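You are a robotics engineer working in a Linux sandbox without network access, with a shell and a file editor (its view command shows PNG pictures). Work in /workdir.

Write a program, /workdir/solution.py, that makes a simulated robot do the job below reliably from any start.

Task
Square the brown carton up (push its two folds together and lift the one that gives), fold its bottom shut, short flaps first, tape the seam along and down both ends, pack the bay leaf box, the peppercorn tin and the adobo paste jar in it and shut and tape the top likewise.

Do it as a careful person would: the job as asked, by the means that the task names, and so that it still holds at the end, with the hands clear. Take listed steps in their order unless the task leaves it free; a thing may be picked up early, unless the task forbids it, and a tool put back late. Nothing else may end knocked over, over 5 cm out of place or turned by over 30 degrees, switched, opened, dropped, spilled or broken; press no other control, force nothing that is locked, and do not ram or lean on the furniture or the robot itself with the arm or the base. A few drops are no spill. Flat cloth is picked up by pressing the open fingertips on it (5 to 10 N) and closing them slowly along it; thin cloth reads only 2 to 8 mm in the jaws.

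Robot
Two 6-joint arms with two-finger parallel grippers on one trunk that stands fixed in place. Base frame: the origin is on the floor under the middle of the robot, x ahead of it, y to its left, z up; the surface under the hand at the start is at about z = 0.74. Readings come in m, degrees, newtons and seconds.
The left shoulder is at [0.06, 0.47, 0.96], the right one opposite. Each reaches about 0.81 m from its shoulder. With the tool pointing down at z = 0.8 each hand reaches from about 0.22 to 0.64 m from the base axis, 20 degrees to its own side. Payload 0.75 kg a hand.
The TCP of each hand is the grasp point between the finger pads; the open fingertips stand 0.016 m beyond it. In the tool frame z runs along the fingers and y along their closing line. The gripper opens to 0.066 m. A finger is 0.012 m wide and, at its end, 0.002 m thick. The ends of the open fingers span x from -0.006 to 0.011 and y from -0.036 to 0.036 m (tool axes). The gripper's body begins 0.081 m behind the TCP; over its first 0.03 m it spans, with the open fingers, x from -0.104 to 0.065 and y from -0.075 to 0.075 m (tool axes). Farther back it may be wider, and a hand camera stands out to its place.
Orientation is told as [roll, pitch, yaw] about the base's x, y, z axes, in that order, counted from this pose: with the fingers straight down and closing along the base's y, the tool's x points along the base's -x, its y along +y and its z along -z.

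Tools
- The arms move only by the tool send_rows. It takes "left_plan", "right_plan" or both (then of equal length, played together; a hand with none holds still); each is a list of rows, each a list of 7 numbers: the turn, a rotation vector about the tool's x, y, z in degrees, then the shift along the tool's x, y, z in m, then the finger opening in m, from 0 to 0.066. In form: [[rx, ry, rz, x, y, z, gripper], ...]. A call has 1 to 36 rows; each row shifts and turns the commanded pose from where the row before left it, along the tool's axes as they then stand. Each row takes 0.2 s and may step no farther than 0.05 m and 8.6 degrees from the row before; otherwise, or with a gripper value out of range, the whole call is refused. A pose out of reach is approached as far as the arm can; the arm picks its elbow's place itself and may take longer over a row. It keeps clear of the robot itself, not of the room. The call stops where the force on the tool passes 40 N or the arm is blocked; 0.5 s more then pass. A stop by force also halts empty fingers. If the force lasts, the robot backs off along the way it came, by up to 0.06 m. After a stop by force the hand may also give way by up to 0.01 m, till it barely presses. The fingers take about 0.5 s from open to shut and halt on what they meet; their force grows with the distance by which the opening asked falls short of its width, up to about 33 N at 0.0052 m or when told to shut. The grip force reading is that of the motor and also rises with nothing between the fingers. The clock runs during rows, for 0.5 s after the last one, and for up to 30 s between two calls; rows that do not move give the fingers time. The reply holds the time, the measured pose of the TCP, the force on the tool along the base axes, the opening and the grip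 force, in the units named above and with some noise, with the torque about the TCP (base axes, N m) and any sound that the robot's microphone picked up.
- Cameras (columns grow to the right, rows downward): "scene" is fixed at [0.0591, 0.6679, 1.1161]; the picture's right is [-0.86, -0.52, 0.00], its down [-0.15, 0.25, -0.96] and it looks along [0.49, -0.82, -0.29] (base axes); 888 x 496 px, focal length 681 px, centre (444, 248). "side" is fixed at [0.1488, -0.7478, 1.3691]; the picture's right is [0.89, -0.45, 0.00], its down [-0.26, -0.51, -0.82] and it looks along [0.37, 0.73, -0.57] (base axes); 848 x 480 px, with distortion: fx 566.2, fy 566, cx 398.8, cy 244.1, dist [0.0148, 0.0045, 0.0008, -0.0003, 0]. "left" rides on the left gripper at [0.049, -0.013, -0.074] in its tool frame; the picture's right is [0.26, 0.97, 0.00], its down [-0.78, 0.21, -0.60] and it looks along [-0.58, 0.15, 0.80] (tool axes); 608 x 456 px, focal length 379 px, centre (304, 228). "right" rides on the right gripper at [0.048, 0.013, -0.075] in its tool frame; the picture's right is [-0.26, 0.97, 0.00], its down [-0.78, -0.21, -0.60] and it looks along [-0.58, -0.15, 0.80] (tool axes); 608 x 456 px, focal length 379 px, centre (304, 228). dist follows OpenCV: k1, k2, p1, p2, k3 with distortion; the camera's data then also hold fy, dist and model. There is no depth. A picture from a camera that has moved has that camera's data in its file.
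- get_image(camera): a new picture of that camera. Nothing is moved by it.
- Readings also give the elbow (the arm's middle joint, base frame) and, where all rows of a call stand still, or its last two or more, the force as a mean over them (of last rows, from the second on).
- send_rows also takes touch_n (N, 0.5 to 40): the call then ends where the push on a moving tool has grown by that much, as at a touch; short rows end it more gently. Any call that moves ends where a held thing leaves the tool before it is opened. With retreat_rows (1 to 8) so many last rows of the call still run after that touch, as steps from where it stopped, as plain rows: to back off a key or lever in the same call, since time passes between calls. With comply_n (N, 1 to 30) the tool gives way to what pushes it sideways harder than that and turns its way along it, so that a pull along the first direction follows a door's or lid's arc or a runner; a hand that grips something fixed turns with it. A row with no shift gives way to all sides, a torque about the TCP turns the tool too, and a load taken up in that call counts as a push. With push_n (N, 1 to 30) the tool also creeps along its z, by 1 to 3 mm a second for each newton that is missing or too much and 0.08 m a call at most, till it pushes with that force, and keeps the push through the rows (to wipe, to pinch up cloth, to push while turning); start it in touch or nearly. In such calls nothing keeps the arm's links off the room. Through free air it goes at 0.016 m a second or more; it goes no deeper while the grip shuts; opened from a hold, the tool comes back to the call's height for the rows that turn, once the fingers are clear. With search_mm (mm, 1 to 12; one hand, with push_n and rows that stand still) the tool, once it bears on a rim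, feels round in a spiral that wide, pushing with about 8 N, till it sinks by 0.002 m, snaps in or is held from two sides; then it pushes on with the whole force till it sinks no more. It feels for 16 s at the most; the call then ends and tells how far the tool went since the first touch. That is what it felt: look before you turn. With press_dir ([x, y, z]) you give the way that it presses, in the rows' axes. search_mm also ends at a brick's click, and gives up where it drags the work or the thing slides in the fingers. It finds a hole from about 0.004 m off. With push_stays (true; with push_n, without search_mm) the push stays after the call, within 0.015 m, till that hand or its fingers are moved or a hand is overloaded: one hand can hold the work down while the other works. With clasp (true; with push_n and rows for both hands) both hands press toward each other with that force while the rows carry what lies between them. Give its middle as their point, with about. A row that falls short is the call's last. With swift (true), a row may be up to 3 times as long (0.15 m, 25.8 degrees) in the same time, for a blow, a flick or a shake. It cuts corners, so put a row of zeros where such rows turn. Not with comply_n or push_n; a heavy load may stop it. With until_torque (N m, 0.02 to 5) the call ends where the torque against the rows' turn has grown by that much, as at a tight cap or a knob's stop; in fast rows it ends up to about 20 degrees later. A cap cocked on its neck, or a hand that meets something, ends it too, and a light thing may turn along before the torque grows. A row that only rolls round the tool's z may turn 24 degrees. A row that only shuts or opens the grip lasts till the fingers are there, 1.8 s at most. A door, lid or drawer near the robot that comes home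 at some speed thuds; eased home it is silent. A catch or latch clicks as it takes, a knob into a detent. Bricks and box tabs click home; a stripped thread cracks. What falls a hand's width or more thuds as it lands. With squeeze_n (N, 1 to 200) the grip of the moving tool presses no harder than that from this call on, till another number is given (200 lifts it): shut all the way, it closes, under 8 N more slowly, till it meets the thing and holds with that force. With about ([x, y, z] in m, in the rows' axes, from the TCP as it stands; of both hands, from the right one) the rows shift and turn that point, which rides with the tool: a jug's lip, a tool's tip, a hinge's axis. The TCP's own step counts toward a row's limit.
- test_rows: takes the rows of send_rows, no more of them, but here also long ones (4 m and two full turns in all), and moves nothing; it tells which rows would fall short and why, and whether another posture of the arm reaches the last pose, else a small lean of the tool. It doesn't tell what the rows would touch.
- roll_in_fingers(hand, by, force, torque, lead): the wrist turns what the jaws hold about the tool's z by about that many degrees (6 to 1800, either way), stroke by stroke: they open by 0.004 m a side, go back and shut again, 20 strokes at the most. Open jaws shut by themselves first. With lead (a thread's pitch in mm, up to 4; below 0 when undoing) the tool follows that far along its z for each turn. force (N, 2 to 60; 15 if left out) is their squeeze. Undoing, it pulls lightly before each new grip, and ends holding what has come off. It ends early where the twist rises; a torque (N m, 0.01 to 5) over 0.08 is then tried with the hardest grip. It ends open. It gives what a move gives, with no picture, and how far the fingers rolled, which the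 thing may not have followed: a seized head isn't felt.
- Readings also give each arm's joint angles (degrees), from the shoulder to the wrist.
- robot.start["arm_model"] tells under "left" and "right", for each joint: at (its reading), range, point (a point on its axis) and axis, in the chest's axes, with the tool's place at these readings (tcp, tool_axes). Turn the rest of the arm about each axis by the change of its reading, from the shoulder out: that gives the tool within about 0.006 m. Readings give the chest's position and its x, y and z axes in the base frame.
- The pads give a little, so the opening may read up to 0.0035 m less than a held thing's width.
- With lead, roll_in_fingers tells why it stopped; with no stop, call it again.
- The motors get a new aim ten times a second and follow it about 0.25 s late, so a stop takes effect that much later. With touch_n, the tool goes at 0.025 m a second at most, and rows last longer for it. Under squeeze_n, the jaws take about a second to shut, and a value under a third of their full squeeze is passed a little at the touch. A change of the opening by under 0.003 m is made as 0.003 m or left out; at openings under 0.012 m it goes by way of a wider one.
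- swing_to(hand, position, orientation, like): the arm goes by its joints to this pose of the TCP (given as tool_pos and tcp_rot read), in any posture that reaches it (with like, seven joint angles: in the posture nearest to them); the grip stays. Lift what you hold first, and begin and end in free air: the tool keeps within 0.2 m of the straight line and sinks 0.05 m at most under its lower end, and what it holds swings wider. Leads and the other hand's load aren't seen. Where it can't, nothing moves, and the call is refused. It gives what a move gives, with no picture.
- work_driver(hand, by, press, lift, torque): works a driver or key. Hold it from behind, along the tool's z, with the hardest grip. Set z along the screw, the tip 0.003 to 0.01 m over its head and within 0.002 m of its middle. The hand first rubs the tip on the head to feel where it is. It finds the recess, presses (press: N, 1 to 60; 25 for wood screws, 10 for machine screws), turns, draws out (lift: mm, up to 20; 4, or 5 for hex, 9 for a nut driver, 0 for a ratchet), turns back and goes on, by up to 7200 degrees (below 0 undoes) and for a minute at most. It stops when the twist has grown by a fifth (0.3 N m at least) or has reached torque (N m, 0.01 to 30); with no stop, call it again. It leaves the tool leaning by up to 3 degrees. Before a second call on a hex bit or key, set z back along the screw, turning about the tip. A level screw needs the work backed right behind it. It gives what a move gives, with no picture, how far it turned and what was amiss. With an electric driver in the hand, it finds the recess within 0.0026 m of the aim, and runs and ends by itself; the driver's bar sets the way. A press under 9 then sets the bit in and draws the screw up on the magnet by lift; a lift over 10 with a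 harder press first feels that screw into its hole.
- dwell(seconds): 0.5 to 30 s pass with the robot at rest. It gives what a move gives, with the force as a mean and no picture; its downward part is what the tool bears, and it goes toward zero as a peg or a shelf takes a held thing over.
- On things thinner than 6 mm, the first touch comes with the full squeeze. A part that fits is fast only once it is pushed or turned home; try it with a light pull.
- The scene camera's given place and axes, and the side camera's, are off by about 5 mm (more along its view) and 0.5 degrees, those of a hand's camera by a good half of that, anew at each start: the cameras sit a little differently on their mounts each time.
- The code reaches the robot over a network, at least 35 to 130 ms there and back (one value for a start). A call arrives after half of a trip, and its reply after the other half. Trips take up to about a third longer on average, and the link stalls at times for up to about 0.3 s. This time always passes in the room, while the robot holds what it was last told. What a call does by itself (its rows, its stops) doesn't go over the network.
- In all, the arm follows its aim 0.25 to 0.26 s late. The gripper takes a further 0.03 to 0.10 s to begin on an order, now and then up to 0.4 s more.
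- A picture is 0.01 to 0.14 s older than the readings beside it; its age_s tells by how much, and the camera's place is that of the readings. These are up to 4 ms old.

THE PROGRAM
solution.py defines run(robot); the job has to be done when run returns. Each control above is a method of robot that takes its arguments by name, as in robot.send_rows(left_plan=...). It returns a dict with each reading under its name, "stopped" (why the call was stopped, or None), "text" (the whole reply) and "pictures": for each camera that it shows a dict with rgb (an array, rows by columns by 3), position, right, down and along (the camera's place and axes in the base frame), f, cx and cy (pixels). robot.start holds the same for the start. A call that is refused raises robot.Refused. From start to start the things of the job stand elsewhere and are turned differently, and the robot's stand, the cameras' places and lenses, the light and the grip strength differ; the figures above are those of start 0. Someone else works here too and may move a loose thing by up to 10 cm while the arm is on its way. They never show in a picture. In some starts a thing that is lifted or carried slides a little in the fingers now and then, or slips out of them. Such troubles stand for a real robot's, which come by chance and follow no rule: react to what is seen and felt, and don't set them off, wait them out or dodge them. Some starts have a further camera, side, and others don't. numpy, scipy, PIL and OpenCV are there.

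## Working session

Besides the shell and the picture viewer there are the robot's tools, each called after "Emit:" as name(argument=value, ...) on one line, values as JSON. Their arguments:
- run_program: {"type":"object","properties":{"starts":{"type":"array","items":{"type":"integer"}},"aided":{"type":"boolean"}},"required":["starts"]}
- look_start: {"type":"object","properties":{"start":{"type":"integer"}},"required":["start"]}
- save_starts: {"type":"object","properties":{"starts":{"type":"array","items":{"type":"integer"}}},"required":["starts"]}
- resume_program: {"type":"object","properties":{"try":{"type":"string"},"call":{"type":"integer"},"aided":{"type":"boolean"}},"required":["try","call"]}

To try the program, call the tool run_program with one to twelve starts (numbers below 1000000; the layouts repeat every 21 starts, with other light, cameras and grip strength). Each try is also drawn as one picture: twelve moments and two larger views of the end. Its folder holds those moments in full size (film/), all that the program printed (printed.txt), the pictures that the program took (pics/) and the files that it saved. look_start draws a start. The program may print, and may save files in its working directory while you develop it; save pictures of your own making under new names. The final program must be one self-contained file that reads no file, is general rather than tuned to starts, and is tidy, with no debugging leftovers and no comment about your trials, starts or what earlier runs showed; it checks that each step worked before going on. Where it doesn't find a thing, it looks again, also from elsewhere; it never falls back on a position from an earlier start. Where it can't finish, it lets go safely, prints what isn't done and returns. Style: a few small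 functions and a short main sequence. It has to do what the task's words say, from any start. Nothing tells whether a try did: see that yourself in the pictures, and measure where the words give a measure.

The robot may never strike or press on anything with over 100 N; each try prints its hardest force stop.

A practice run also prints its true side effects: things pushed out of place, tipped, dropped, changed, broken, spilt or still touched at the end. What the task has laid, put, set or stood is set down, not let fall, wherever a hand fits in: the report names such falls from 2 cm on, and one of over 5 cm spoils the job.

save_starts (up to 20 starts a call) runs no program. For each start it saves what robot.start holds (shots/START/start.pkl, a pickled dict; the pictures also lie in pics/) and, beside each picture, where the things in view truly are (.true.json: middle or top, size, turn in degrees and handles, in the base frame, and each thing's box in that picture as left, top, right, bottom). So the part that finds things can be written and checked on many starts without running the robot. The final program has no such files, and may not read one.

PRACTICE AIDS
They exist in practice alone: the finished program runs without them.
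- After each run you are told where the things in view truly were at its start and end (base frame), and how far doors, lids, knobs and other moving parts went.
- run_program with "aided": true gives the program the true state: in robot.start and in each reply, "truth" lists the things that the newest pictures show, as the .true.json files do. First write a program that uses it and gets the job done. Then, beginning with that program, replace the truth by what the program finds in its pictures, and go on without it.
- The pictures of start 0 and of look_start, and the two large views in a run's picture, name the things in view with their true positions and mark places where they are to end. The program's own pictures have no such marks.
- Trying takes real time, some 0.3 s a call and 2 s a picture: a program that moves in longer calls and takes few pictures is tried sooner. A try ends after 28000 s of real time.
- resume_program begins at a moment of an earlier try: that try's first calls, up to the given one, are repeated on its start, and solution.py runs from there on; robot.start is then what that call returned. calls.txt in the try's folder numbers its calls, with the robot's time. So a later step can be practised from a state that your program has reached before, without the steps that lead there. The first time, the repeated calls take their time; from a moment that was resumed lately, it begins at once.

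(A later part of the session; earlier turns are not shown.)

```bash
cd /workdir && cat src/d_survey.py src/d_things.py src/f_flaps.py dev/h2.py
```

```text
PARKED = {'left': V(0.33, 0.42, 1.08), 'right': V(0.33, -0.56, 1.08)}
CALIBRATION_VIEWS = {
    'right': [((0.40, -0.06, 1.05), 160), ((0.24, -0.19, 1.07), 40), ((0.26, -0.03, 1.05), -70),
              ((0.30, -0.54, 1.03), -40), ((0.34, -0.52, 1.02), -140)],
    'left': [((0.22, 0.06, 1.08), 50), ((0.45, 0.07, 1.02), 60), ((0.27, 0.02, 1.04), -70),
             ((0.36, -0.07, 1.05), 180), ((0.48, 0.22, 1.03), -100)]}


def send(rig, arm, pose):
    rig.travel(*[pose if other is arm else None for other in rig.arms])


def park(rig, arm):
    send(rig, arm, (PARKED[arm.side], DOWN, OPEN))


def view_from(rig, arm, eye, spot, roll=0):
    send(rig, arm, looking(arm.side, V(*eye), spot, roll))
    return rig.look(arm)


def calibrate(rig):
    """Finds the flat carton, and from several views of it the errors of both arms. Returns its site and the views."""
    park(rig, rig.left)
    for y in (-0.24, -0.05, -0.42, -0.24):
        rough = spot_flat(view_from(rig, rig.right, (0.3, y, 1.17), V(0.42, y, TABLE), 90))
        if not rough:
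            continue
        views = []
        for arm in (rig.right, rig.left):
            own = [view_from(rig, arm, eye, rough.at(0.07, 0), roll) for eye, roll in CALIBRATION_VIEWS[arm.side]]
            arm.grey = np.median([view.commonest((-0.12, -0.05), (0.2, 0.3)) for view in own], axis=0)
            views += own
            park(rig, arm)
        sightings = [(view, found) for view in views if (found := locate_camera(view))]
        errors, flat, misfits = adjust(sightings, rough)
        say('    misfits', misfits.round(1), errors)
        if (misfits < 10).sum() >= 7:
            for arm in rig.arms:
                arm.errors = errors[arm.side]
            return flat, views
    raise Trouble('the flat carton was not found')


# ---------------------------------------------------------------- finding things

END, SIDE_WALL = 0.1135, 0.0785                  # from the carton's middle to the outside of its walls
MIDDLE = {'lying': 0.0785, 'inverted': 0.126, 'upright': 0.054}    # height of its middle over the table
RIM = 0.051                                      # from its middle to the creases of the flaps

# Hues from and to and least strength, against the table's tint; the pixels of print that are bridged.
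Colour = namedtuple('Colour', 'low high least bridge', defaults=[0])
CARD, TAPE = Colour(35, 85, 0.17), Colour(45, 85, 0.62)

# bodies: the parts that have the colour; hull: half length, half width, rounding and height; period: of its yaw
Kind = namedtuple('Kind', 'name colour bodies hull period')
BAY = Kind('bay leaf box', Colour(115, 165, 0.07, 6), [block((-0.045, 0.045), (-0.025, 0.025), [0.04])],
           (0.045, 0.025, 0, 0.04), 180)
TIN = Kind('peppercorn tin', Colour(-8, 22, 0.5), [drum(0, 0, 0.022, [0.044])], (0, 0, 0.0265, 0.045), 0)
JAR = Kind('adobo paste jar', Colour(64, 92, 0.5), [drum(0, 0, 0.025, (0.036, 0.044))], (0, 0, 0.0265, 0.045), 0)
TRAY = Kind('tray', Colour(-25, 22, 0.16), [block((-0.085, 0.085), (-0.13, 0.13), (0, 0.013))], (0.07, 0.115, 0.015, 0.014), 180)
GUN = Kind('tape gun', Colour(-8, 76, 0.55), [drum(0.036, 0.01, 0.054, (0.005, 0.053)),
                                         block((-0.153, -0.026), (-0.028, -0.007), (0.014, 0.044))],
           (0.124, 0.033, 0.03, 0.06), 360)
FLAT = Kind('flat carton', CARD, [block((-0.184, 0.184), (-0.125, 0.125), (0.001, 0.01))], (0.185, 0.127, 0, 0.013), 180)
BOX = Kind('carton', CARD, None, (END, SIDE_WALL, 0.005, 0.185), 180)


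def refit(views, kind, rough):
    """The site near a rough one at which a thing's outline is seen, or None."""
    site = lambda x: Site(V(x[0], x[1], TABLE), x[2])
    x, share, _ = fit_outline(views, kind.colour, lambda x: [site(x).points(body) for body in kind.bodies],
                              (*rough.place[:2], rough.yaw), (0.02, 0.02, 15 * (kind.period > 0)))
    told(kind, site(x), f'share {share:.2f} views {len(views)}')
    return site(x) if share > 0.35 else None


def find(views, kind, middle, size):
    """The rough site of a thing within a square round a middle, or None."""
    height = TABLE + np.vstack(kind.bodies)[:, 2].max()
    plans, grids = zip(*[view.from_above(view.marks(kind.colour), height, middle, size, 0.004) for view in views])
    plan = sum(plans) / np.maximum(1, sum(np.abs(plan) for plan in plans))
    score, rough = best_match(plan, grids[0], kind.bodies, range(-180, kind.period - 179, 10), 0.012)
    say('      found', kind.name, '%.2f' % score) if score < 0.45 else None
    return rough if score > 0.2 else None


def look_for(rig, arm, kind, near):
    """Finds a thing from two sides above its last site; failing that, from higher up and from round about."""
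    views = []
    for du, dv, height in ((0, 0, 0), (0, 0, 0), (0, 0, 0.1), (0, 0.12, 0.1), (0, -0.12, 0.1), (-0.12, 0, 0.1), (0.12, 0, 0.1)):
        spot = near.place + V(du, dv, 0.03)
        away = bearing(spot - SHOULDER[arm.side])
        eye = spot + Z * (0.29 + height + min(kind.hull[0], 0.08)) - 0.08 * heading(away + 55 * (-1) ** len(views))
        views.append(view_from(rig, arm, eye, spot, away))
        rough = len(views) > 1 and find(views[-2:], kind, spot, 0.16 + kind.hull[0])
        if rough and (site := refit(views[-2:], kind, rough)):
            return site
    raise Trouble(f'the {kind.name} was not found')


def hover_over(rig, arm, kind, site, pose):
    """Brings the hand to a pose over a thing, and sees from there that the thing is still where it was."""
    rig.one(arm, arm.line(pose))
    seen = refit([rig.look(arm)], kind, site)
    if not seen or not seen.near(site, 0.015, 10):
        raise Trouble(f'the {kind.name} has moved')
    return seen


# Angles of the left, right, near and far flap.
STANDING, SHORT_IN, NEAR_IN, AJAR, SHUT = (0, 0, 0, 0), (66, 66, 0, 0), (87, 87, 45, 0), (87, 87, 50, 50), (90, 90, 90, 90)


class Carton(namedtuple('Carton', 'site lie flaps open_below skew')):
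    """The carton as it is, or may be: flaps are the upper ones, and skew is 90 when it is flat."""

    @property
    def rim(self):
        return self.site.moved(z=MIDDLE[self.lie] + RIM)

    def but(self, **changes):
        return self._replace(**changes)

    def bodies(self):
        """The corners of the walls and of each flap that stands out from them."""
        bodies = [block((-END, END), (-SIDE_WALL, SIDE_WALL), (-RIM - 0.001, RIM + 0.001))]
        for azimuth, angle in zip((0, 180, 90, -90), self.flaps):
            half, reach, sunk = (0.108, 0.0765, 0) if azimuth % 180 else (0.073, 0.1115, 0.003)
            for side, fold in [(1, angle)] + [(-1, 0)] * self.open_below:
                flap = block((-0.002, 0.0015), (-half, half), (0, FLAP)) @ ry(math.radians(fold)).T
                bodies.append(Site(NONE, azimuth).points(flap + V(-reach, 0, RIM - sunk)) * V(1, 1, side))
        if self.lie == 'lying':
            rise = V(sind(self.skew), 0, cosd(self.skew))
            shape, middle = np.array([X, -rise, Y]), Z * BOARD + rise * WIDE / 2
        else:
            shape, middle = np.array([X, heading(90 - self.skew), Z]), Z * MIDDLE[self.lie]
        return [self.site.points(body @ shape + middle) for body in bodies]


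def carton_views(rig, arms, carton):
    """Pictures of the carton from above its left and its right end."""
    eyes = {rig.left: V(-0.09, 0.2, 0.36), rig.right: V(-0.05, -0.22, 0.36)}
    spot = carton.site.at(0, 0, MIDDLE[carton.lie] + 0.02)
    rig.travel(*[arm in arms and looking(arm.side, spot + eyes[arm], spot, bearing(-eyes[arm])) for arm in rig.arms])
    return [rig.look(arm) for arm in arms]


def fit_carton(views, guess):
    """How well the pictures bear a guess out (pixels, and share of the outline), and the guess with its site and skew refined."""
    at = lambda x: guess.but(site=Site(V(x[0], x[1], TABLE), x[2]), skew=x[3])
    loose = guess.open_below * (15 if guess.lie == 'lying' else 0.7)
    x, share, pixels = fit_outline(views, CARD, lambda x: at(x).but(flaps=x[4:]).bodies(),
                                   (*guess.site.place[:2], guess.site.yaw, guess.skew, *guess.flaps),
                                   (0.05, 0.05, 20, loose, 8, 8, 8, 8))
    FITS.append(f'{guess.lie[:3]}/{guess.site.yaw:.0f}/{x[3]:.1f}/{"/".join("%.0f" % a for a in x[4:])} {share:.2f} {pixels / 1000:.1f}k')
    return pixels, share, at(x)


def tape_gaps(views, rim):
    """How much of the right half of the seam, and of the end wall below it, shows no tape."""
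    seam = [(u, 0, 0.003) for u in np.arange(-0.004, 0.106, 0.004)]
    wall = [(END, 0, -z) for z in np.arange(0.008, 0.04, 0.004)]
    view = views[-1]
    taped = view.marks(TAPE)
    across = lambda line: np.array([sample(taped, view.pixels(rim.points(np.array(line) + Y * v))) for v in (-0.009, 0.009)])
    return [0.004 * (across(line).min(0) < 0).sum() for line in (seam, wall)]


def bare_depth(view, middle):
    """How far ahead the table is bare behind a point, short of anything coloured that stands there."""
    plan, grid = view.from_above(view.marks(Colour(-180, 180, 0.13)), TABLE, middle, 0.2, 0.004)
    strip = plan[:, np.abs(grid[0, :, 1] - middle[1]) < 0.085]
    taken = ((strip >= 0).mean(1) > 0.15) & (grid[:, 0, 0] > middle[0])
    return grid[taken, 0, 0].min(initial=middle[0] + 0.2) - 0.045
# ---------------------------------------------------------------- folding the flaps

def on_flap(rim, inward, angle, radius, along=0):
    """A point on the outer face of the flap that folds toward inward, and the way a push folds it."""
    is_short = abs(inward @ rim.u) > 0.5
    hinge = rim.at(0, along, -0.0037) - inward * 0.111 if is_short else rim.at(along, 0) - inward * 0.076
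    normal = inward * cosd(angle) - Z * sind(angle)
    return hinge + (inward * sind(angle) + Z * cosd(angle)) * radius - normal * 0.002, normal


def crease_force(angle):
    """The push near its edge that a new long flap takes; a short one takes two thirds of it."""
    return np.interp(angle, (0, 15, 25, 36, 52), (0, 8, 8, 6.5, 5))


def pad_on(point, inward, across, push=NONE, lean=0, gap=0.03):
    """Fingers down, with the end of the outer pad on a flap."""
    axes = frame(-inward * sind(lean) - Z * cosd(lean), across)
    return with_tip(point + (inward * cosd(lean) - Z * sind(lean)) * gap / 2, axes, gap, push)


def left_on_short(rim, angle, share=1):
    point, normal = on_flap(rim, rim.u, angle, np.interp(angle, (20, 80), (0.058, 0.05)))
    return with_tip(point, pointing(rim.yaw, 66), 0, normal * 0.62 * crease_force(angle) * share)


def right_on_short(rim, inward, angle, share=1):
    point, normal = on_flap(rim, inward, angle, np.interp(angle, (30, 90), (0.062, 0.05)), 0.01)
    return pad_on(point, inward, -rim.v, normal * 0.62 * crease_force(angle) * share)


def fold_short_flaps(rig, rim):
    """Folds both at once, so that the light carton stays put, then bends each past level."""
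    left, right = rig.left, rig.right
    both = lambda angle: (left_on_short(rim, angle), right_on_short(rim, -rim.u, angle))
    rig.travel(*[raised(pose, 0.06) for pose in both(-18)])
    rig.go(*both(-18))
    rig.settle(left, right)
    show('ready')
    for angles in (np.arange(-12, 31, 3), np.arange(33, 81, 3)):
        rig.move(*zip(*[both(angle) for angle in angles]))
        show('short')
    rig.move(left=left.line(raised(left_on_short(rim.moved(u=-0.1), 0), 0.05),
                            after=[left_on_short(rim, angle, 0) for angle in range(72, 0, -8)]))
    show('left off')
    for inward, first in ((-rim.u, 81), (rim.u, 24)):
        if first < 80:
            start = right_on_short(rim, inward, first, 0)
            rig.move(right=right.line(raised(start, 0.04), start, step=0.02))
        rig.move(right=[right_on_short(rim, inward, angle, np.interp(angle, (40, 80), (0, 1.2)))
                        for angle in range(first, 116, 4)])
        rig.wait(6)
        show('deep')
        back = [right_on_short(rim, inward, angle, 0) for angle in range(105, 40, -8)]
        rig.move(right=right.line(raised(back[-1], 0.06), after=back))
        show('back')


def wedging(rim, depth, grip, down=0, back=0):
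    axes = frame(-Z * cosd(7) - rim.v * sind(7), -rim.v)
    return with_tip(rim.at(0, 0.028, -depth), axes, grip, -Z * down - rim.v * back)


def left_on_near(rim, angle, strength=0):
    point, normal = on_flap(rim, rim.v, angle, np.interp(angle, (20, 65), (0.061, 0.052)), -0.008)
    axes = pointing(rim.yaw + 56, np.interp(angle, (0, 40, 70), (68, 62, 58)))
    return with_tip(point, axes, 0, normal * crease_force(angle) * strength)


def fold_near_flap(rig, rim):
    """The right hand's fingers, wedged between the short flaps, hold them down till the near flap traps them."""
    left, right = rig.left, rig.right
    rig.travel(raised(left_on_near(rim, -30), 0.1), wedging(rim, -0.12, 0.048))
    rig.move(left=left.line(left_on_near(rim, -20)),
             right=right.line(wedging(rim, -0.035, 0.048), wedging(rim, -0.012, 0.048)))
    rig.settle(left, right)
    grip = OPEN
    rig.go(None, wedging(rim, -0.012, grip))
    show('open')
    for depth in np.arange(-0.008, 0.029, 0.004):
        if right.opening < grip - 0.007:
            grip = right.opening + 0.004
        rig.go(None, wedging(rim, depth, grip, np.interp(depth, (-0.008, -0.004, 0.004, 0.012, 0.028), (4, 8, 11, 10, 5))))
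        show('wedge')
    rig.go(left_on_near(rim, 0), None, 0.007)
    rig.follow(lambda angle, strength: (left_on_near(rim, angle, strength),
                                        wedging(rim, depth, grip, 5, 0.9 * strength * crease_force(angle) * cosd(angle))),
               (7, 14, 21, 28, 36, 45, 54, 63, 72), 1.25)
    rig.wait(2)
    rig.move([left_on_near(rim, angle) for angle in range(65, -11, -6)], [wedging(rim, depth, grip, 5)])
    rig.move(left.line(raised(left_on_near(rim, -30), 0.08), step=0.012),
             right.line(wedging(rim, 0.022, 0.03), wedging(rim, -0.11, 0.03), step=0.012))
    show('out')


def bracing(rim, gap=0, force=0):
    return with_tip(rim.at(-0.012, -0.0775 - gap, -0.012), pointing(rim.yaw + 56, 68), 0, rim.v * force)


def right_on_far(rim, angle, strength=0, gap=0.03):
    point, normal = on_flap(rim, -rim.v, angle, np.interp(angle, (50, 90), (0.064, 0.052)), -0.005)
    push = normal * strength * crease_force(angle) - Z * np.interp(angle, (0, 15, 45, 80, 90), (0, 4, 1, 1, 3.5))
    return pad_on(point, -rim.v, -rim.u, push, np.interp(angle, (50, 80), (0, -12)), gap)


def holding(rim, angle=90, down=8):
    """The left hand's near finger on the near flap; when that is level, its far finger is on the far flap."""
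    point, normal = on_flap(rim, rim.v, angle, np.interp(angle, (40, 90), (0.062, 0.047)), -0.085)
    axes = pointing(rim.yaw + 20, 48)
    push = normal * np.interp(angle, (30, 90), (0, 6)) - Z * down
    return with_tip(point, axes, OPEN, push, V(0.007, -OPEN / 2, 0.016))


def fold_long_flaps(rig, rim, first):
    """Folds the far flap on from an angle against the bracing left hand, which then shuts the near one and holds both."""
    left, right = rig.left, rig.right
    before = right_on_far(rim, first - 10)[:3]
    rig.travel(raised(bracing(rim, 0.04), 0.13), raised(right_on_far(rim, 10), 0.06))
    rig.move(left=left.line(bracing(rim, 0.03), bracing(rim, 0.02)), right=right.line(raised(before, 0.04), before))
    rig.settle(left, right)
    rig.go(bracing(rim), right_on_far(rim, first), 0.007)
    rig.follow(lambda angle, strength: (bracing(rim, 0, strength * crease_force(angle) * cosd(angle)),
                                        right_on_far(rim, angle, strength)),
               [angle for angle in (7, 14, 22, 30, 40, 50, 60, 70, 80) if angle > first], 1)
    rig.move(left.line(bracing(rim), step=0.007), right.line(right_on_far(rim, 90, 0.9), right_on_far(rim, 90, 0.9, 0), step=0.005))
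    away = bracing(rim, 0.03)
    rig.move(left=left.line(away, (away[0] + V(0, 0.12, 0.12),)))
    ready = holding(rim, 25, 0)
    rig.travel((ready[0] + V(0, 0.06, 0.08), ready[1], OPEN), None)
    rig.move(left=left.line(raised(ready, 0.03), ready))
    rig.settle(left)
    show('left ready')
    rig.move(left=[holding(rim, angle, 0) for angle in range(27, 91, 3)])
    rig.go(holding(rim), None)
    show('held')
    rig.move(right=right.line(raised(right.pose, 0), raised(right.pose, 0.1), step=0.012))
    show('out')


import os, pickle, time, traceback, io
np.set_printoptions(precision=3, suppress=True, linewidth=170)
DRY = False
FITS = []
LOG = open('log.txt', 'w')
def say(*a, **k): print(*a, **k, file=LOG, flush=True)
class Spy:
    def __init__(s, robot, first=0):
        s.robot = robot; s.start = robot.start; s.Refused = robot.Refused; s.n = first; s.log = []; s.truth = {}; s.rig = None; s.rep = robot.start; s.note('start', {}, robot.start)
    def note(s, name, kw, rep):
        for t in rep.get('truth', []):
            n = t['name'].replace('brown carton ', ''); old = s.truth.get(n)
            if old and 'centre' in t and n in ('bay leaf box', 'peppercorn tin', 'adobo paste jar', 'pink tray', 'leaflet', 'red tape gun', 'brown carton'):
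                far = all(np.linalg.norm(V(*r[h + '_tool_pos']) - c) > (0.13 if 'tin' in n or 'jar' in n or 'bay' in n else 0.22) for r in (rep, s.rep) if 'left_tool_pos' in r for h in ('left', 'right') for c in (V(*t['centre']), V(*old['centre'])))
                if (far or n in ('pink tray', 'leaflet')) and np.linalg.norm(V(*t['centre']) - old['centre']) > 0.006: say('    MOVED', n, old['centre'], t['centre'], old['yaw'], t['yaw'], t['tilt'], 'calls', old['call'], s.n)
            s.truth[n] = dict(t, call=s.n)
        if 'left_tool_pos' in rep: s.rep = rep
        arms = {a.side: pickle.loads(pickle.dumps(a.__dict__)) for a in (s.rig.left, s.rig.right)} if s.rig else None
        s.log.append(dict(call=s.n, name=name, kw={k: v for k, v in kw.items() if 'plan' not in k}, arms=arms,
                          rep={k: ({c: {a: b for a, b in p.items() if a != 'rgb'} for c, p in v.items()} if k == 'pictures' else v) for k, v in rep.items()}))
        if name not in ('start', 'get_image'):
            for line in rep['text'].split('\n'):
                if line.strip() and not line.startswith(('t:', 'left_', 'right_', 'chest', 'left joints', 'right joints', 'truth', 'stops so far')): say('    call', s.n, line[:230])
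    def __getattr__(s, name):
        def call(**kw):
            rep = getattr(s.robot, name)(**kw); s.n += 1; s.note(name, kw, rep); return rep
        return call
NAMES = {'tray': 'pink tray', 'tape gun': 'red tape gun', 'flat carton': 'brown carton'}
def told(kind, site, text):
    T = SPY.truth; out = ['      saw', kind.name, site.place[:2], '%.1f' % site.yaw]
    if kind is BOX and 'left wall' in T and 'right wall' in T:
        a, b = V(*T['left wall']['centre']), V(*T['right wall']['centre']); t = dict(centre=(a + b) / 2, yaw=bearing(b - a), call=min(T['left wall']['call'], T['right wall']['call']))
        text += ' w %.1f' % T['left wall']['now'] + ' | ' + ' | '.join(FITS); FITS.clear()
    else: t = T.get(NAMES.get(kind.name, kind.name))
    if t:
        c = V(*t['centre']) + (heading(t['yaw']) * 0.075 if kind is FLAT else 0)
        out += ['err', ((site.place - c)[:2] * 1000).round().astype(int), '%.1f' % ((site.yaw - t['yaw'] + 90) % 180 - 90) if kind.period else '', 'old' if t['call'] < SPY.n - 4 else '']
    say(*out, text)
def show(tag='', thing=None):
    T = SPY.truth; g = lambda n: T.get(n, {}).get('now'); c = T.get('brown carton', {}); r = SPY.rig
    f = lambda v: '/'.join('-' if x is None else f'{x:.0f}' for x in v)
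    out = [f"[{SPY.n}] {tag} t={SPY.rep['t']:.0f}"] + [f"{a.side[0]}:e{f((a.at[0] - a.goal[0]) * 1000)} F{f(a.force)} o{a.opening * 1000:.0f}" + (f' J{f(np.degrees(a.reading - a.target))}' if np.abs(a.reading - a.target).max() > 0.1 else '') for a in (r.left, r.right)]
    if T: out += ['w', g('left wall'), 'b', f([g(n + ' bottom flap') for n in ('left', 'right', 'front', 'back')]), 't', f([g(n + ' top flap') for n in ('left', 'right', 'front', 'back')]), f(V(*c.get('centre', (0, 0, 0))) * 1000), f([c.get('yaw'), c.get('tilt')])]
    t = T.get('red tape gun' if thing == 1 else thing.name) if thing else None
    if t:
        arm = min(r.arms, key=lambda a: np.linalg.norm(a.at[0] - t['centre'])); p, R = arm.at
        out += ['|', f(V(*t['centre']) * 1000), f([t['yaw'], t['tilt']]), 'in hand', f(R.T @ (V(*t['centre']) - p) * 1000), 'old' if t['call'] != SPY.n else '']
    say(*out)
def pack_state(x):
    if isinstance(x, Site): return ('@site', x.place, x.yaw)
    if isinstance(x, Room): return ('@room', x.front, x.back, {n: pack_state(s) for n, (k, s) in x.things.items()})
    if isinstance(x, Carton): return ('@carton', pack_state(x.site), *x[1:])
    if isinstance(x, Kind): return ('@kind', x.name)
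    if isinstance(x, list): return [pack_state(v) for v in x]
    if isinstance(x, dict): return {k: pack_state(v) for k, v in x.items() if k not in ('rig', 'views')}
    return x
def unpack_state(x):
    if isinstance(x, tuple) and x and isinstance(x[0], str) and x[0] == '@site': return Site(*x[1:])
    if isinstance(x, tuple) and x and isinstance(x[0], str) and x[0] == '@room':
        r = Room(*x[1:3]); [r.note(k, unpack_state(x[3][k.name])) for k in (BAY, TIN, JAR, TRAY, GUN, BOX) if k.name in x[3]]; return r
    if isinstance(x, tuple) and x and isinstance(x[0], str) and x[0] == '@carton': return Carton(unpack_state(x[1]), *x[2:])
    if isinstance(x, tuple) and x and isinstance(x[0], str) and x[0] == '@kind': return next(k for k in (BAY, TIN, JAR) if k.name == x[1])
    if isinstance(x, list): return [unpack_state(v) for v in x]
    if isinstance(x, dict): return {k: unpack_state(v) for k, v in x.items()}
    return x
def checkpoint(name, job):
    r = SPY.rig
    r.wait(0.5) if SPY.log[-1]['name'] == 'get_image' else None
    pickle.dump(dict(call=SPY.n, arms={a.side: a.__dict__ for a in r.arms}, truth=SPY.truth, state=pack_state(job.__dict__)), open(f'ck_{name}.pkl', 'wb'))
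    say('CHECKPOINT', name, SPY.n)
def steps_of(job):
    face = lambda p: [(p + 'tape1', job.tape_end), (p + 'spin', job.turn_round), (p + 'tape2', lambda: job.tape_end(p == 't_'))]
    return [('survey', job.survey), ('plan', job.make_room), ('square', job.square_up), ('upend', job.upend), *face('b_'),
            ('back', lambda: job.turn_over(LAY_BACK)), ('stand', lambda: job.turn_over(STAND_UP)), *[(f'pack{i}', job.pack_one) for i in (1, 2, 3)], *face('t_'), ('gun', job.return_gun)]
def run(robot):
    global SPY
    here = os.getcwd().split('start')[-1]
    ck = pickle.load(open(f'/workdir/runs/{RESUME[0]}_start{here}/ck_{RESUME[1]}.pkl', 'rb')) if RESUME else None
    SPY = Spy(robot, ck['call'] if ck else 0); rig = SPY.rig = Rig(SPY); job = SPY.job = Job(rig)
    if ck:
        SPY.truth = {**ck['truth'], **SPY.truth}; job.__dict__.update(unpack_state(ck['state']))
        for a in rig.arms: a.__dict__.update(ck['arms'][a.side])
    todo = steps_of(job)
    names = [n for n, _ in todo]
    try:
        for name, step in todo[names.index(RESUME[1]) + 1 if RESUME else 0:]:
            job.insist(step); checkpoint(name, job)
            if name == STOP: break
    except Exception: say('FAILED', *[l for l in traceback.format_exc().split('\n') if 'File' in l or 'Error' in l or 'Trouble' in l][-6:], sep='\n')
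    finally: pickle.dump(SPY.log, open('log.pkl', 'wb'))
```

```bash
cd /workdir && cat src/e_carton.py src/h_plan.py
```

```text
# ---------------------------------------------------------------- moving and squaring the carton

def slide(rig, flat, place):
    """Presses both fingertips on the middle of the flat carton and slides it over the table."""
    arm, down, way = rig.right, -8 * Z, place - flat.place
    start = with_tip(flat.at(0.075, 0, 0.0125), pointing(flat.yaw + 180, 0), OPEN)
    rig.travel(None, raised(start, 0.07))
    rig.go(None, raised(start, 0.015))
    rig.settle(arm)
    rig.move(right=arm.line(start, (None, None, None, down), step=0.005))
    rig.go(None, (start[0] + way, None, None, down + 2 * unit(way)), 0.008)
    rig.go(None, (arm.goal[0] + arm.miss() * V(1, 1, 0),), 0.008)
    show('slid')
    above = (*arm.at, OPEN, NONE)
    rig.move(right=arm.line(above, raised(above, 0.06), step=0.015))


def swivelled(flat, degrees):
    """The flat carton's site after a turn about the middle of where it bears on the table."""
    return flat.moved(u=0.06, yaw=degrees).moved(u=-0.06)


def swivel(rig, flat, degrees):
    """Turns the flat carton by pushing on an edge of its right end."""
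    side = -np.sign(degrees)
    at = lambda angle, gap=0: with_tip(swivelled(flat, angle).at(0.215, side * (0.132 + gap), 0.004), pointing(flat.yaw + 180, 0))
    rig.travel(None, raised(at(0, 0.015), 0.08))
    rig.go(None, raised(at(0, 0.015), 0.015))
    rig.settle(rig.right)
    rig.go(None, at(0, 0.015), 0.005)
    rig.move(right=rig.right.line(*[at(angle) for angle in np.linspace(0, degrees, 6)], at(degrees, 0.01), step=0.006))
    show('swivelled %.0f' % degrees)
    rig.go(None, raised(rig.right.pose, 0.08), 0.02)


LEFT_EDGE, RIGHT_EDGE = V(-0.002, 0, 0.016), V(0.0025, -OPEN / 2, 0.016)


def at_left_fold(flat, gap=0, height=-0.001, tilt=24, push=NONE):
    """The shut fingers, tilted so that with one corner on the table the other is as high as the crease."""
    axes = frame(flat.u * sind(tilt) - Z * cosd(tilt), -flat.u)
    return with_tip(flat.at(-0.12 - gap, 0, height), axes, 0, push, V(0.007, 0, 0.016))


def at_right_fold(flat, angle, push=NONE, gap=0, lift=0):
    """The outer finger on the right fold, when the walls have risen by an angle."""
    tilt, depth = np.interp(angle, (30, 75), (25, 16)), np.interp(angle, (12, 45), (-0.0035, 0.004))
    fold = flat.at(0.112 + WIDE * cosd(angle) + gap, 0, 0.005 + WIDE * sind(angle) + lift)
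    axes = frame(-flat.u * sind(tilt) - Z * cosd(tilt), -flat.v)
    return with_tip(fold, axes, OPEN, push, RIGHT_EDGE - Z * depth)


def squeezing(flat, angle, lift=0, tilt=24, force=21):
    """Both hands pushing the two folds together along the line between them."""
    force = np.interp(angle, (12, 22, 45, 90), (force, 12, 6, 4))
    push = force * unit(flat.axes @ V(LONG + WIDE * cosd(angle), 0, WIDE * sind(angle)))
    down = -Z * np.interp(angle, (15, 30), (5, 1))
    return (at_left_fold(flat, tilt=np.interp(angle, (30, 75), (tilt, 38)), push=flat.u * (push @ flat.u) + down),
            at_right_fold(flat, angle, -push, lift=np.interp(angle, (15, 60), (lift, -0.003))))


def meet_right_fold(rig, flat, height):
    """Brings the right fingertip against its fold at just a height; returns the lift that it takes to get there."""
    lift = height - TABLE - 0.0082
    for _ in range(5):
        rig.go(None, at_right_fold(flat, 0, gap=0.02, lift=lift), 0.005)
        rig.go(None, at_right_fold(flat, 0, lift=lift), 0.005)
        wrong = rig.right.point(RIGHT_EDGE)[2] - height
        say('    meet %.1f' % (wrong * 1000))
        if abs(wrong) < 0.0007:
            break
        lift -= 0.8 * wrong
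    return lift


def spring_open(rig, flat):
    """Pushes the folds together at their creases and lifts the right one till it gives; returns how the fingers are set."""
    span = lambda: np.linalg.norm(rig.right.point(RIGHT_EDGE) - rig.left.point(LEFT_EDGE))
    rig.go(None, at_right_fold(flat, 0, -4 * Z, gap=0.023, lift=-0.009), 0.004)
    table = np.clip(rig.right.point(RIGHT_EDGE)[2] - 0.00085, TABLE - 0.004, TABLE + 0.004)
    for height, tilt, force in ((0.0093, 24, 21), (0.0085, 21, 24), (0.0102, 24, 26), (0.009, 27, 26)):
        lift = meet_right_fold(rig, flat, table + height)
        rig.go(*squeezing(flat, 0, lift, tilt, force))
        before = span()
        rig.move(*zip(*[squeezing(flat, angle, lift, tilt, force) for angle in range(2, 17, 2)]))
        show('probe table %.1f span %.1f shrink %.1f' % ((table - TABLE) * 1000, before * 1000, (before - span()) * 1000))
        if 0.0025 < before - span() < 0.009:
            return lift, tilt
        rig.move(*zip(*[squeezing(flat, angle, lift, tilt, force * angle / 16) for angle in range(14, -1, -2)]))
    raise Trouble('the folds did not give')


def square(rig, flat, first):
    """Raises the walls of the lying carton from an angle to well past square, from which they spring back."""
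    left, right = rig.left, rig.right
    rig.travel(at_left_fold(flat, 0.01, 0.09), at_right_fold(flat, first, gap=0.015, lift=0.09))
    rig.go(at_left_fold(flat, 0.008, 0.012), at_right_fold(flat, first, gap=0.015, lift=0.01), 0.02)
    rig.settle(left, right)
    rig.go(at_left_fold(flat, 0.008, push=-5 * Z), at_right_fold(flat, first, gap=0.015), 0.004)
    flat, setting = flat.moved(u=-0.008), ()
    if first < 6:
        first, setting = 16, spring_open(rig, flat)
    else:
        rig.go(None, at_right_fold(flat, first), 0.005)
        rig.go(*squeezing(flat, first))
    for angles in (range(2, 31, 2), range(33, 85, 3)):
        if angles[-1] > first:
            rig.move(*zip(*[squeezing(flat, angle, *setting) for angle in angles if angle > first]))
            show('arc')
            if max(np.linalg.norm(arm.miss()) for arm in rig.arms) > 0.022:
                raise Trouble('the walls did not rise with the fingers')
    pressing = lambda angle: at_right_fold(flat, angle, lift=-0.004, push=(
        -Z * np.interp(angle, (85, 95, 105, 120), (10, 7, 4, 2.5)) - flat.u * np.interp(angle, (85, 105), (2, 0))))
    rig.go(None, pressing(84))
    show('press')
    rig.move(left=left.line(*[at_left_fold(flat, gap, height, 38) for gap, height in ((0.01, 0.006), (0.04, 0.09), (0.15, 0.17))]))
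    rig.move(right=[pressing(angle) for angle in np.linspace(87, 138, 18)])
    rig.wait(6)
    show('over')
    rig.move(right=[at_right_fold(flat, angle, lift=0.002) for angle in np.linspace(135, 90, 16)])
    rig.move(right=right.line(at_right_fold(flat, 90, gap=0.004, lift=0.01),
                              at_right_fold(flat, 90, gap=0.02, lift=0.07), step=0.012))
    show('free')


def clasping(site, height, angle, offset, roll, gap=0, force=0):
    """Both hands on the end walls of a carton that is turned by an angle about its length."""
    axes = site.axes @ turn(X, angle)
    middle = site.at(0, 0, height) + axes @ offset
    left = frame(site.u * cosd(9) - Z * sind(9), -site.v)
    right = axes @ turn(X, roll) @ frame(-X * cosd(10) - Z * sind(10), -Z)
    return (with_tip(middle - site.u * (END + gap), left, 0, site.u * force, V(0.002, 0, 0.0165)),
            with_tip(middle + site.u * (END + gap), right, 0.054, -site.u * force, V(0.004, 0, 0.0165)))


# How the carton lies before and after, its turn about its length, where it is clasped, the right hand's roll.
Tumble = namedtuple('Tumble', 'before after angle offset roll')
UPEND = Tumble('lying', 'inverted', -90, V(0, -0.02, 0.04), -24)
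SHIFT = Tumble('inverted', 'inverted', 0, V(0, 0.03, 0.02), -114)
LAY_BACK = Tumble('inverted', 'lying', 90, V(0, 0.04, 0.018), -114)
STAND_UP = Tumble('lying', 'upright', 90, V(0, 0.032, 0.035), -114)


def tumbling(site, how, done, gap=0, force=0):
    """The clasp before or after a tumble."""
    return clasping(site, MIDDLE[how.after if done else how.before], how.angle * done, how.offset, how.roll, gap, force)


def check_clasp(rig):
    span = np.linalg.norm(rig.right.point(TIP) - rig.left.point(TIP))
    show('clasp %.0f' % (span * 1000))
    if span < 2 * END - 0.012:
        raise Trouble('the carton has slipped from between the hands')


def tumble(rig, start, end, how):
    """Clasps the carton by its end walls, lifts it, gives it a quarter turn and sets it down."""
    rig.travel(*[raised(pose, 0.1) for pose in tumbling(start, how, False, 0.06)], (EASY_WRIST, V(0, 0, 1.5, 1.5, 1.5, 0)))
    rig.go(*tumbling(start, how, False, 0.02))
    rig.settle(*rig.arms)
    rig.go(*tumbling(start, how, False), 0.007)
    rig.go(*tumbling(start, how, False, 0, 10))
    lifting = [(start, height, 0) for height in np.linspace(MIDDLE[how.before], 0.17, 10)[1:]]
    turning = [(start.toward(end, t), 0.17, how.angle * t) for t in np.linspace(0, 1, 19)[1:]]
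    for stages in (lifting[:3], lifting[3:], turning):
        check_clasp(rig)
        rig.move(*zip(*[clasping(*stage, how.offset, how.roll, 0, 10) for stage in stages]))
    check_clasp(rig)
    rig.go(*tumbling(end, how, True, 0, 10), 0.007)
    show('down')
    rig.go(*tumbling(end, how, True))
    rig.go(*tumbling(end, how, True, 0.02), 0.007)
    rig.go(*[raised(pose, 0.125) for pose in tumbling(end, how, True, 0.07)])
    show('free')


def steering(site, wall, gap=0, force=0):
    """Two fingertips on opposite walls, the left one on the wall that faces so many degrees from the carton's yaw."""
    line, veer = heading(site.yaw + wall), 0.3 * (site.yaw + wall - 95)
    reach = gap + (SIDE_WALL if wall % 180 else END)
    return [with_tip(site.place + line * side * reach, axes, 0, -line * side * force)
            for side, axes in ((1, pointing(veer - 72, 72)), (-1, pointing(veer + 100, 62)))]


def steer(rig, start, end):
    """Holds the carton between two fingertips and moves it over the table, by a quarter turn at most."""
    wall = 90 * round((95 - (start.yaw + end.yaw) / 2) / 90)
    rig.travel(*[raised(pose, 0.13) for pose in steering(start, wall, 0.03)])
    rig.go(*steering(start, wall, 0.015), 0.02)
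    rig.settle(*rig.arms)
    rig.go(*steering(start, wall), 0.006)
    rig.go(*steering(start, wall, 0, 8))
    show('clasp')
    count = 2 + int(max(abs(end.yaw - start.yaw) / 3.5, np.linalg.norm(end.place - start.place) / 0.007))
    rig.move(*zip(*[steering(start.toward(end, t), wall, 0, 8) for t in np.linspace(0, 1, count)]))
    show('turned')
    rig.go(*steering(end, wall))
    rig.go(*steering(end, wall, 0.02), 0.007)
    rig.go(*[raised(pose, 0.14) for pose in steering(end, wall, 0.035)])


# ---------------------------------------------------------------- choosing where to work

HAND_POINTS = np.vstack([block(*[np.linspace(low, high, 2 + int((high - low) / 0.035)) for low, high in part]) for part in (
    ((-0.017, 0.027), (-0.075, 0.075), (-0.1, -0.076)), ((0.027, 0.068), (-0.035, 0.035), (-0.095, -0.073)),
    ((-0.04, 0.035), (-0.035, 0.035), (-0.23, -0.1)), ((-0.12, -0.063), (-0.045, 0.045), (-0.142, -0.1)))])
FLAT_RIM = flat_outline()[0][::3] * V(1, 1, 0)


def rim_points(kind):
    """Points round the foot of a thing."""
    *half, radius, _ = kind.hull
    steps = block(np.linspace(-1, 1, 9), (-1, 1), [0]), block((-1, 1), np.linspace(-1, 1, 9), [0])
    return np.array([step * V(*half, 0) + radius * unit(step) for step in np.vstack(steps)])


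def over(value, limit, scale):
    return (max(0.0, value - limit) / scale) ** 2


class Room:
    """Where the things stand, and between which distances from the robot there is known to be bare table."""

    def __init__(self, front, back):
        self.front, self.back, self.things = front, back, {}

    def note(self, kind, site):
        self.things[kind.name] = (kind, site)
        return site

    def site(self, kind):
        return self.things[kind.name][1]

    def gap(self, points, without=()):
        """The least distance from points to a thing; below zero within one."""
        least = 1.0
        for kind, site in self.things.values():
            if not any(kind is other for other in without):
                *half, radius, top = kind.hull
                local = (points - site.place) @ site.axes
                beyond = np.abs(local[:, :2]) - half
                side = np.linalg.norm(np.maximum(beyond, 0), axis=1) + np.minimum(beyond.max(1), 0) - radius
                up = local[:, 2] - top
                least = min(least, np.where(np.minimum(side, up) > 0, np.hypot(side, up), np.maximum(side, up)).min())
        return least

    def crowding(self, points, without=()):
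        """A cost that grows as a thing's foot comes near other things or the back of the table."""
        return over(-self.gap(points, without), -0.022, 0.008) + over(points[:, 0].max(), self.back - 0.005, 0.008)

    def strain(self, side, pose, without=(), margin=0.018):
        """A cost that grows as a hand nears the end of its reach, a straight wrist, the robot's own frame or a thing."""
        p, R, grip = pose[:3]
        wrist = p - R[:, 2] * HAND
        span, q = np.linalg.norm(wrist - SHOULDER[side]), posture(side, p, R)
        hand = p + np.vstack([HAND_POINTS, *finger_points(grip)]) @ R.T
        joints = 30 if q is None else over(0.3, q[4], 0.05) + over(q[1], JOINT_MAX[1] - 0.06, 0.02)
        return (joints + over(span, 0.568, 0.008) + over(0.2, span, 0.02)
                + over(np.interp(wrist[2], (0.91, 0.97), (0.17, 0.14)), wrist[0], 0.015) * (side == 'left')
                + over(-self.gap(hand, without), -margin, 0.008))

    def strains(self, pairs, without=()):
        return [self.strain(side, pose, without) for pair in pairs for side, pose in zip(SHOULDER, pair)]


def best_site(costs, liked, seeds, leeway=V(0.05, 0.05, 10), present=None):
    """The site with the least sum of costs, and otherwise nearest to one that is liked; the present one if that will do."""
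    site = lambda x: Site(liked.place + V(x[0], x[1], 0), liked.yaw + x[2])
    score = lambda x: -sum(costs(site(x))) - np.sum((x / leeway) ** 2)
    x = max((climb(score, V(*seed), V(0.03, 0.03, 8)) for seed in seeds), key=score)
    say('    site', site(x).place[:2].round(3), '%.0f' % site(x).yaw, 'cost %.1f' % -score(x), {i: round(float(c), 1) for i, c in enumerate(costs(site(x))) if c > 0.5}, present and 'present %.1f' % -score(V(*(present.place - liked.place)[:2], present.yaw - liked.yaw)) or '')
    if present and score(V(*(present.place - liked.place)[:2], present.yaw - liked.yaw)) > score(x) - 1.5:
        return present
    return site(x)


SEEDS = [(0, 0, 0), (-0.06, -0.03, 0), (0.03, -0.02, -15), (0, -0.05, 20)]
HOME = Site(V(0.41, -0.18, TABLE), -98)


def squaring_site(room, start, without=()):
    """Where both hands get at the flat carton's folds and can clasp it once it is open; it is slid there, then swivelled."""
    def costs(flat):
        pairs = [(at_left_fold(flat, 0.008), at_right_fold(flat, 0, gap=0.015)),
                 (at_left_fold(flat, 0.018, 0.002, 38), at_right_fold(flat, 138)),
                 tumbling(flat.moved(u=-0.008), UPEND, False, 0.02)]
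        slid = swivelled(flat, start.yaw - flat.yaw)
        return [*room.strains(pairs, without), over(room.front + 0.08, flat.place[0], 0.01), 1.5 * (abs(flat.yaw - start.yaw) > 0.1),
                *[room.crowding(site.points(FLAT_RIM), without) for site in (start.toward(slid, 0.6), slid, flat)]]
    seeds = [(0, -0.03, start.yaw + 95), (-0.03, -0.07, start.yaw + 95), *SEEDS]
    return best_site(costs, Site(V(0.4, -0.11, TABLE), -95), seeds, V(0.05, 0.05, 20), start)


def closing_poses(rim):
    return [(left_on_short(rim, 80), right_on_short(rim, -rim.u, -18)), (left_on_near(rim, -30), wedging(rim, -0.12, OPEN)),
            (left_on_near(rim, 72), rolling(rim, 0.2, 0.07)), (bracing(rim, 0.02), right_on_far(rim, -10)),
            (holding(rim), rolling(rim, -0.02, 0.07))]


def closing_site(room, lie, without, present=None):
    """Where the upper flaps can be shut and taped."""
    def costs(box):
        return [*room.strains(closing_poses(box.moved(z=MIDDLE[lie] + RIM)), without),
                room.crowding(box.points(rim_points(BOX)), without)]
    return best_site(costs, HOME, SEEDS, present=present)


def landing_site(room, how, liked, free):
    """Where near a liked site a tumble can end, with some free space between the carton and other things."""
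    def costs(box):
        foot = box.points(rim_points(BOX))
        return [*room.strains([tumbling(box, how, True, gap) for gap in (0, 0.035)], [GUN]), room.crowding(foot, [GUN]),
                over(-room.gap(foot, [GUN]), -free, 0.015)]
    return best_site(costs, liked, SEEDS[:1], V(0.04, 0.05, 8))


def lying_site(room):
    def costs(box):
        pairs = [tumbling(box, LAY_BACK, True, 0.02), tumbling(box, STAND_UP, False, 0.02)]
        return [*room.strains(pairs, [GUN]), room.crowding(box.points(block((-END, 0, END), (-0.055, 0.127), [0])), [GUN])]
    return best_site(costs, HOME, SEEDS)


def turning_site(room, height):
    """Where the carton can be turned end for end."""
    def costs(box):
        pairs = [steering(Site(box.at(0, 0, height), yaw), wall, 0.015) for yaw, wall in ((-130, 180), (-130, 270), (-220, 270), (-220, 360))]
        return [*room.strains(pairs, [GUN]), room.crowding(box.points(drum(0, 0, math.hypot(END, SIDE_WALL), [0])), [GUN])]
    return best_site(costs, HOME, SEEDS[:2])


def parking_site(room, home, flat, boxes):
    """Where near its home the gun is out of the way of the flat carton and the right hand."""
    poses = [at_right_fold(flat, 0, gap=0.015)] + [tumbling(box, how, done, 0.03)[1] for box, how, done in boxes]

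    def costs(gun):
        alone = Room(room.front, room.back)
        alone.note(GUN, gun)
        return [*[alone.strain('right', pose, margin=0.022) for pose in poses], over(home.place[1] - gun.place[1], 0.19, 0.005),
                over(-alone.gap(flat.points(FLAT_RIM)), -0.03, 0.008), alone.strain('right', raised(pivoting(gun, 44), 0.07), [GUN])]
    return best_site(costs, home, [(0, 0, 0), (0, -0.18, 0)], V(0.02, 0.1, 5))
```

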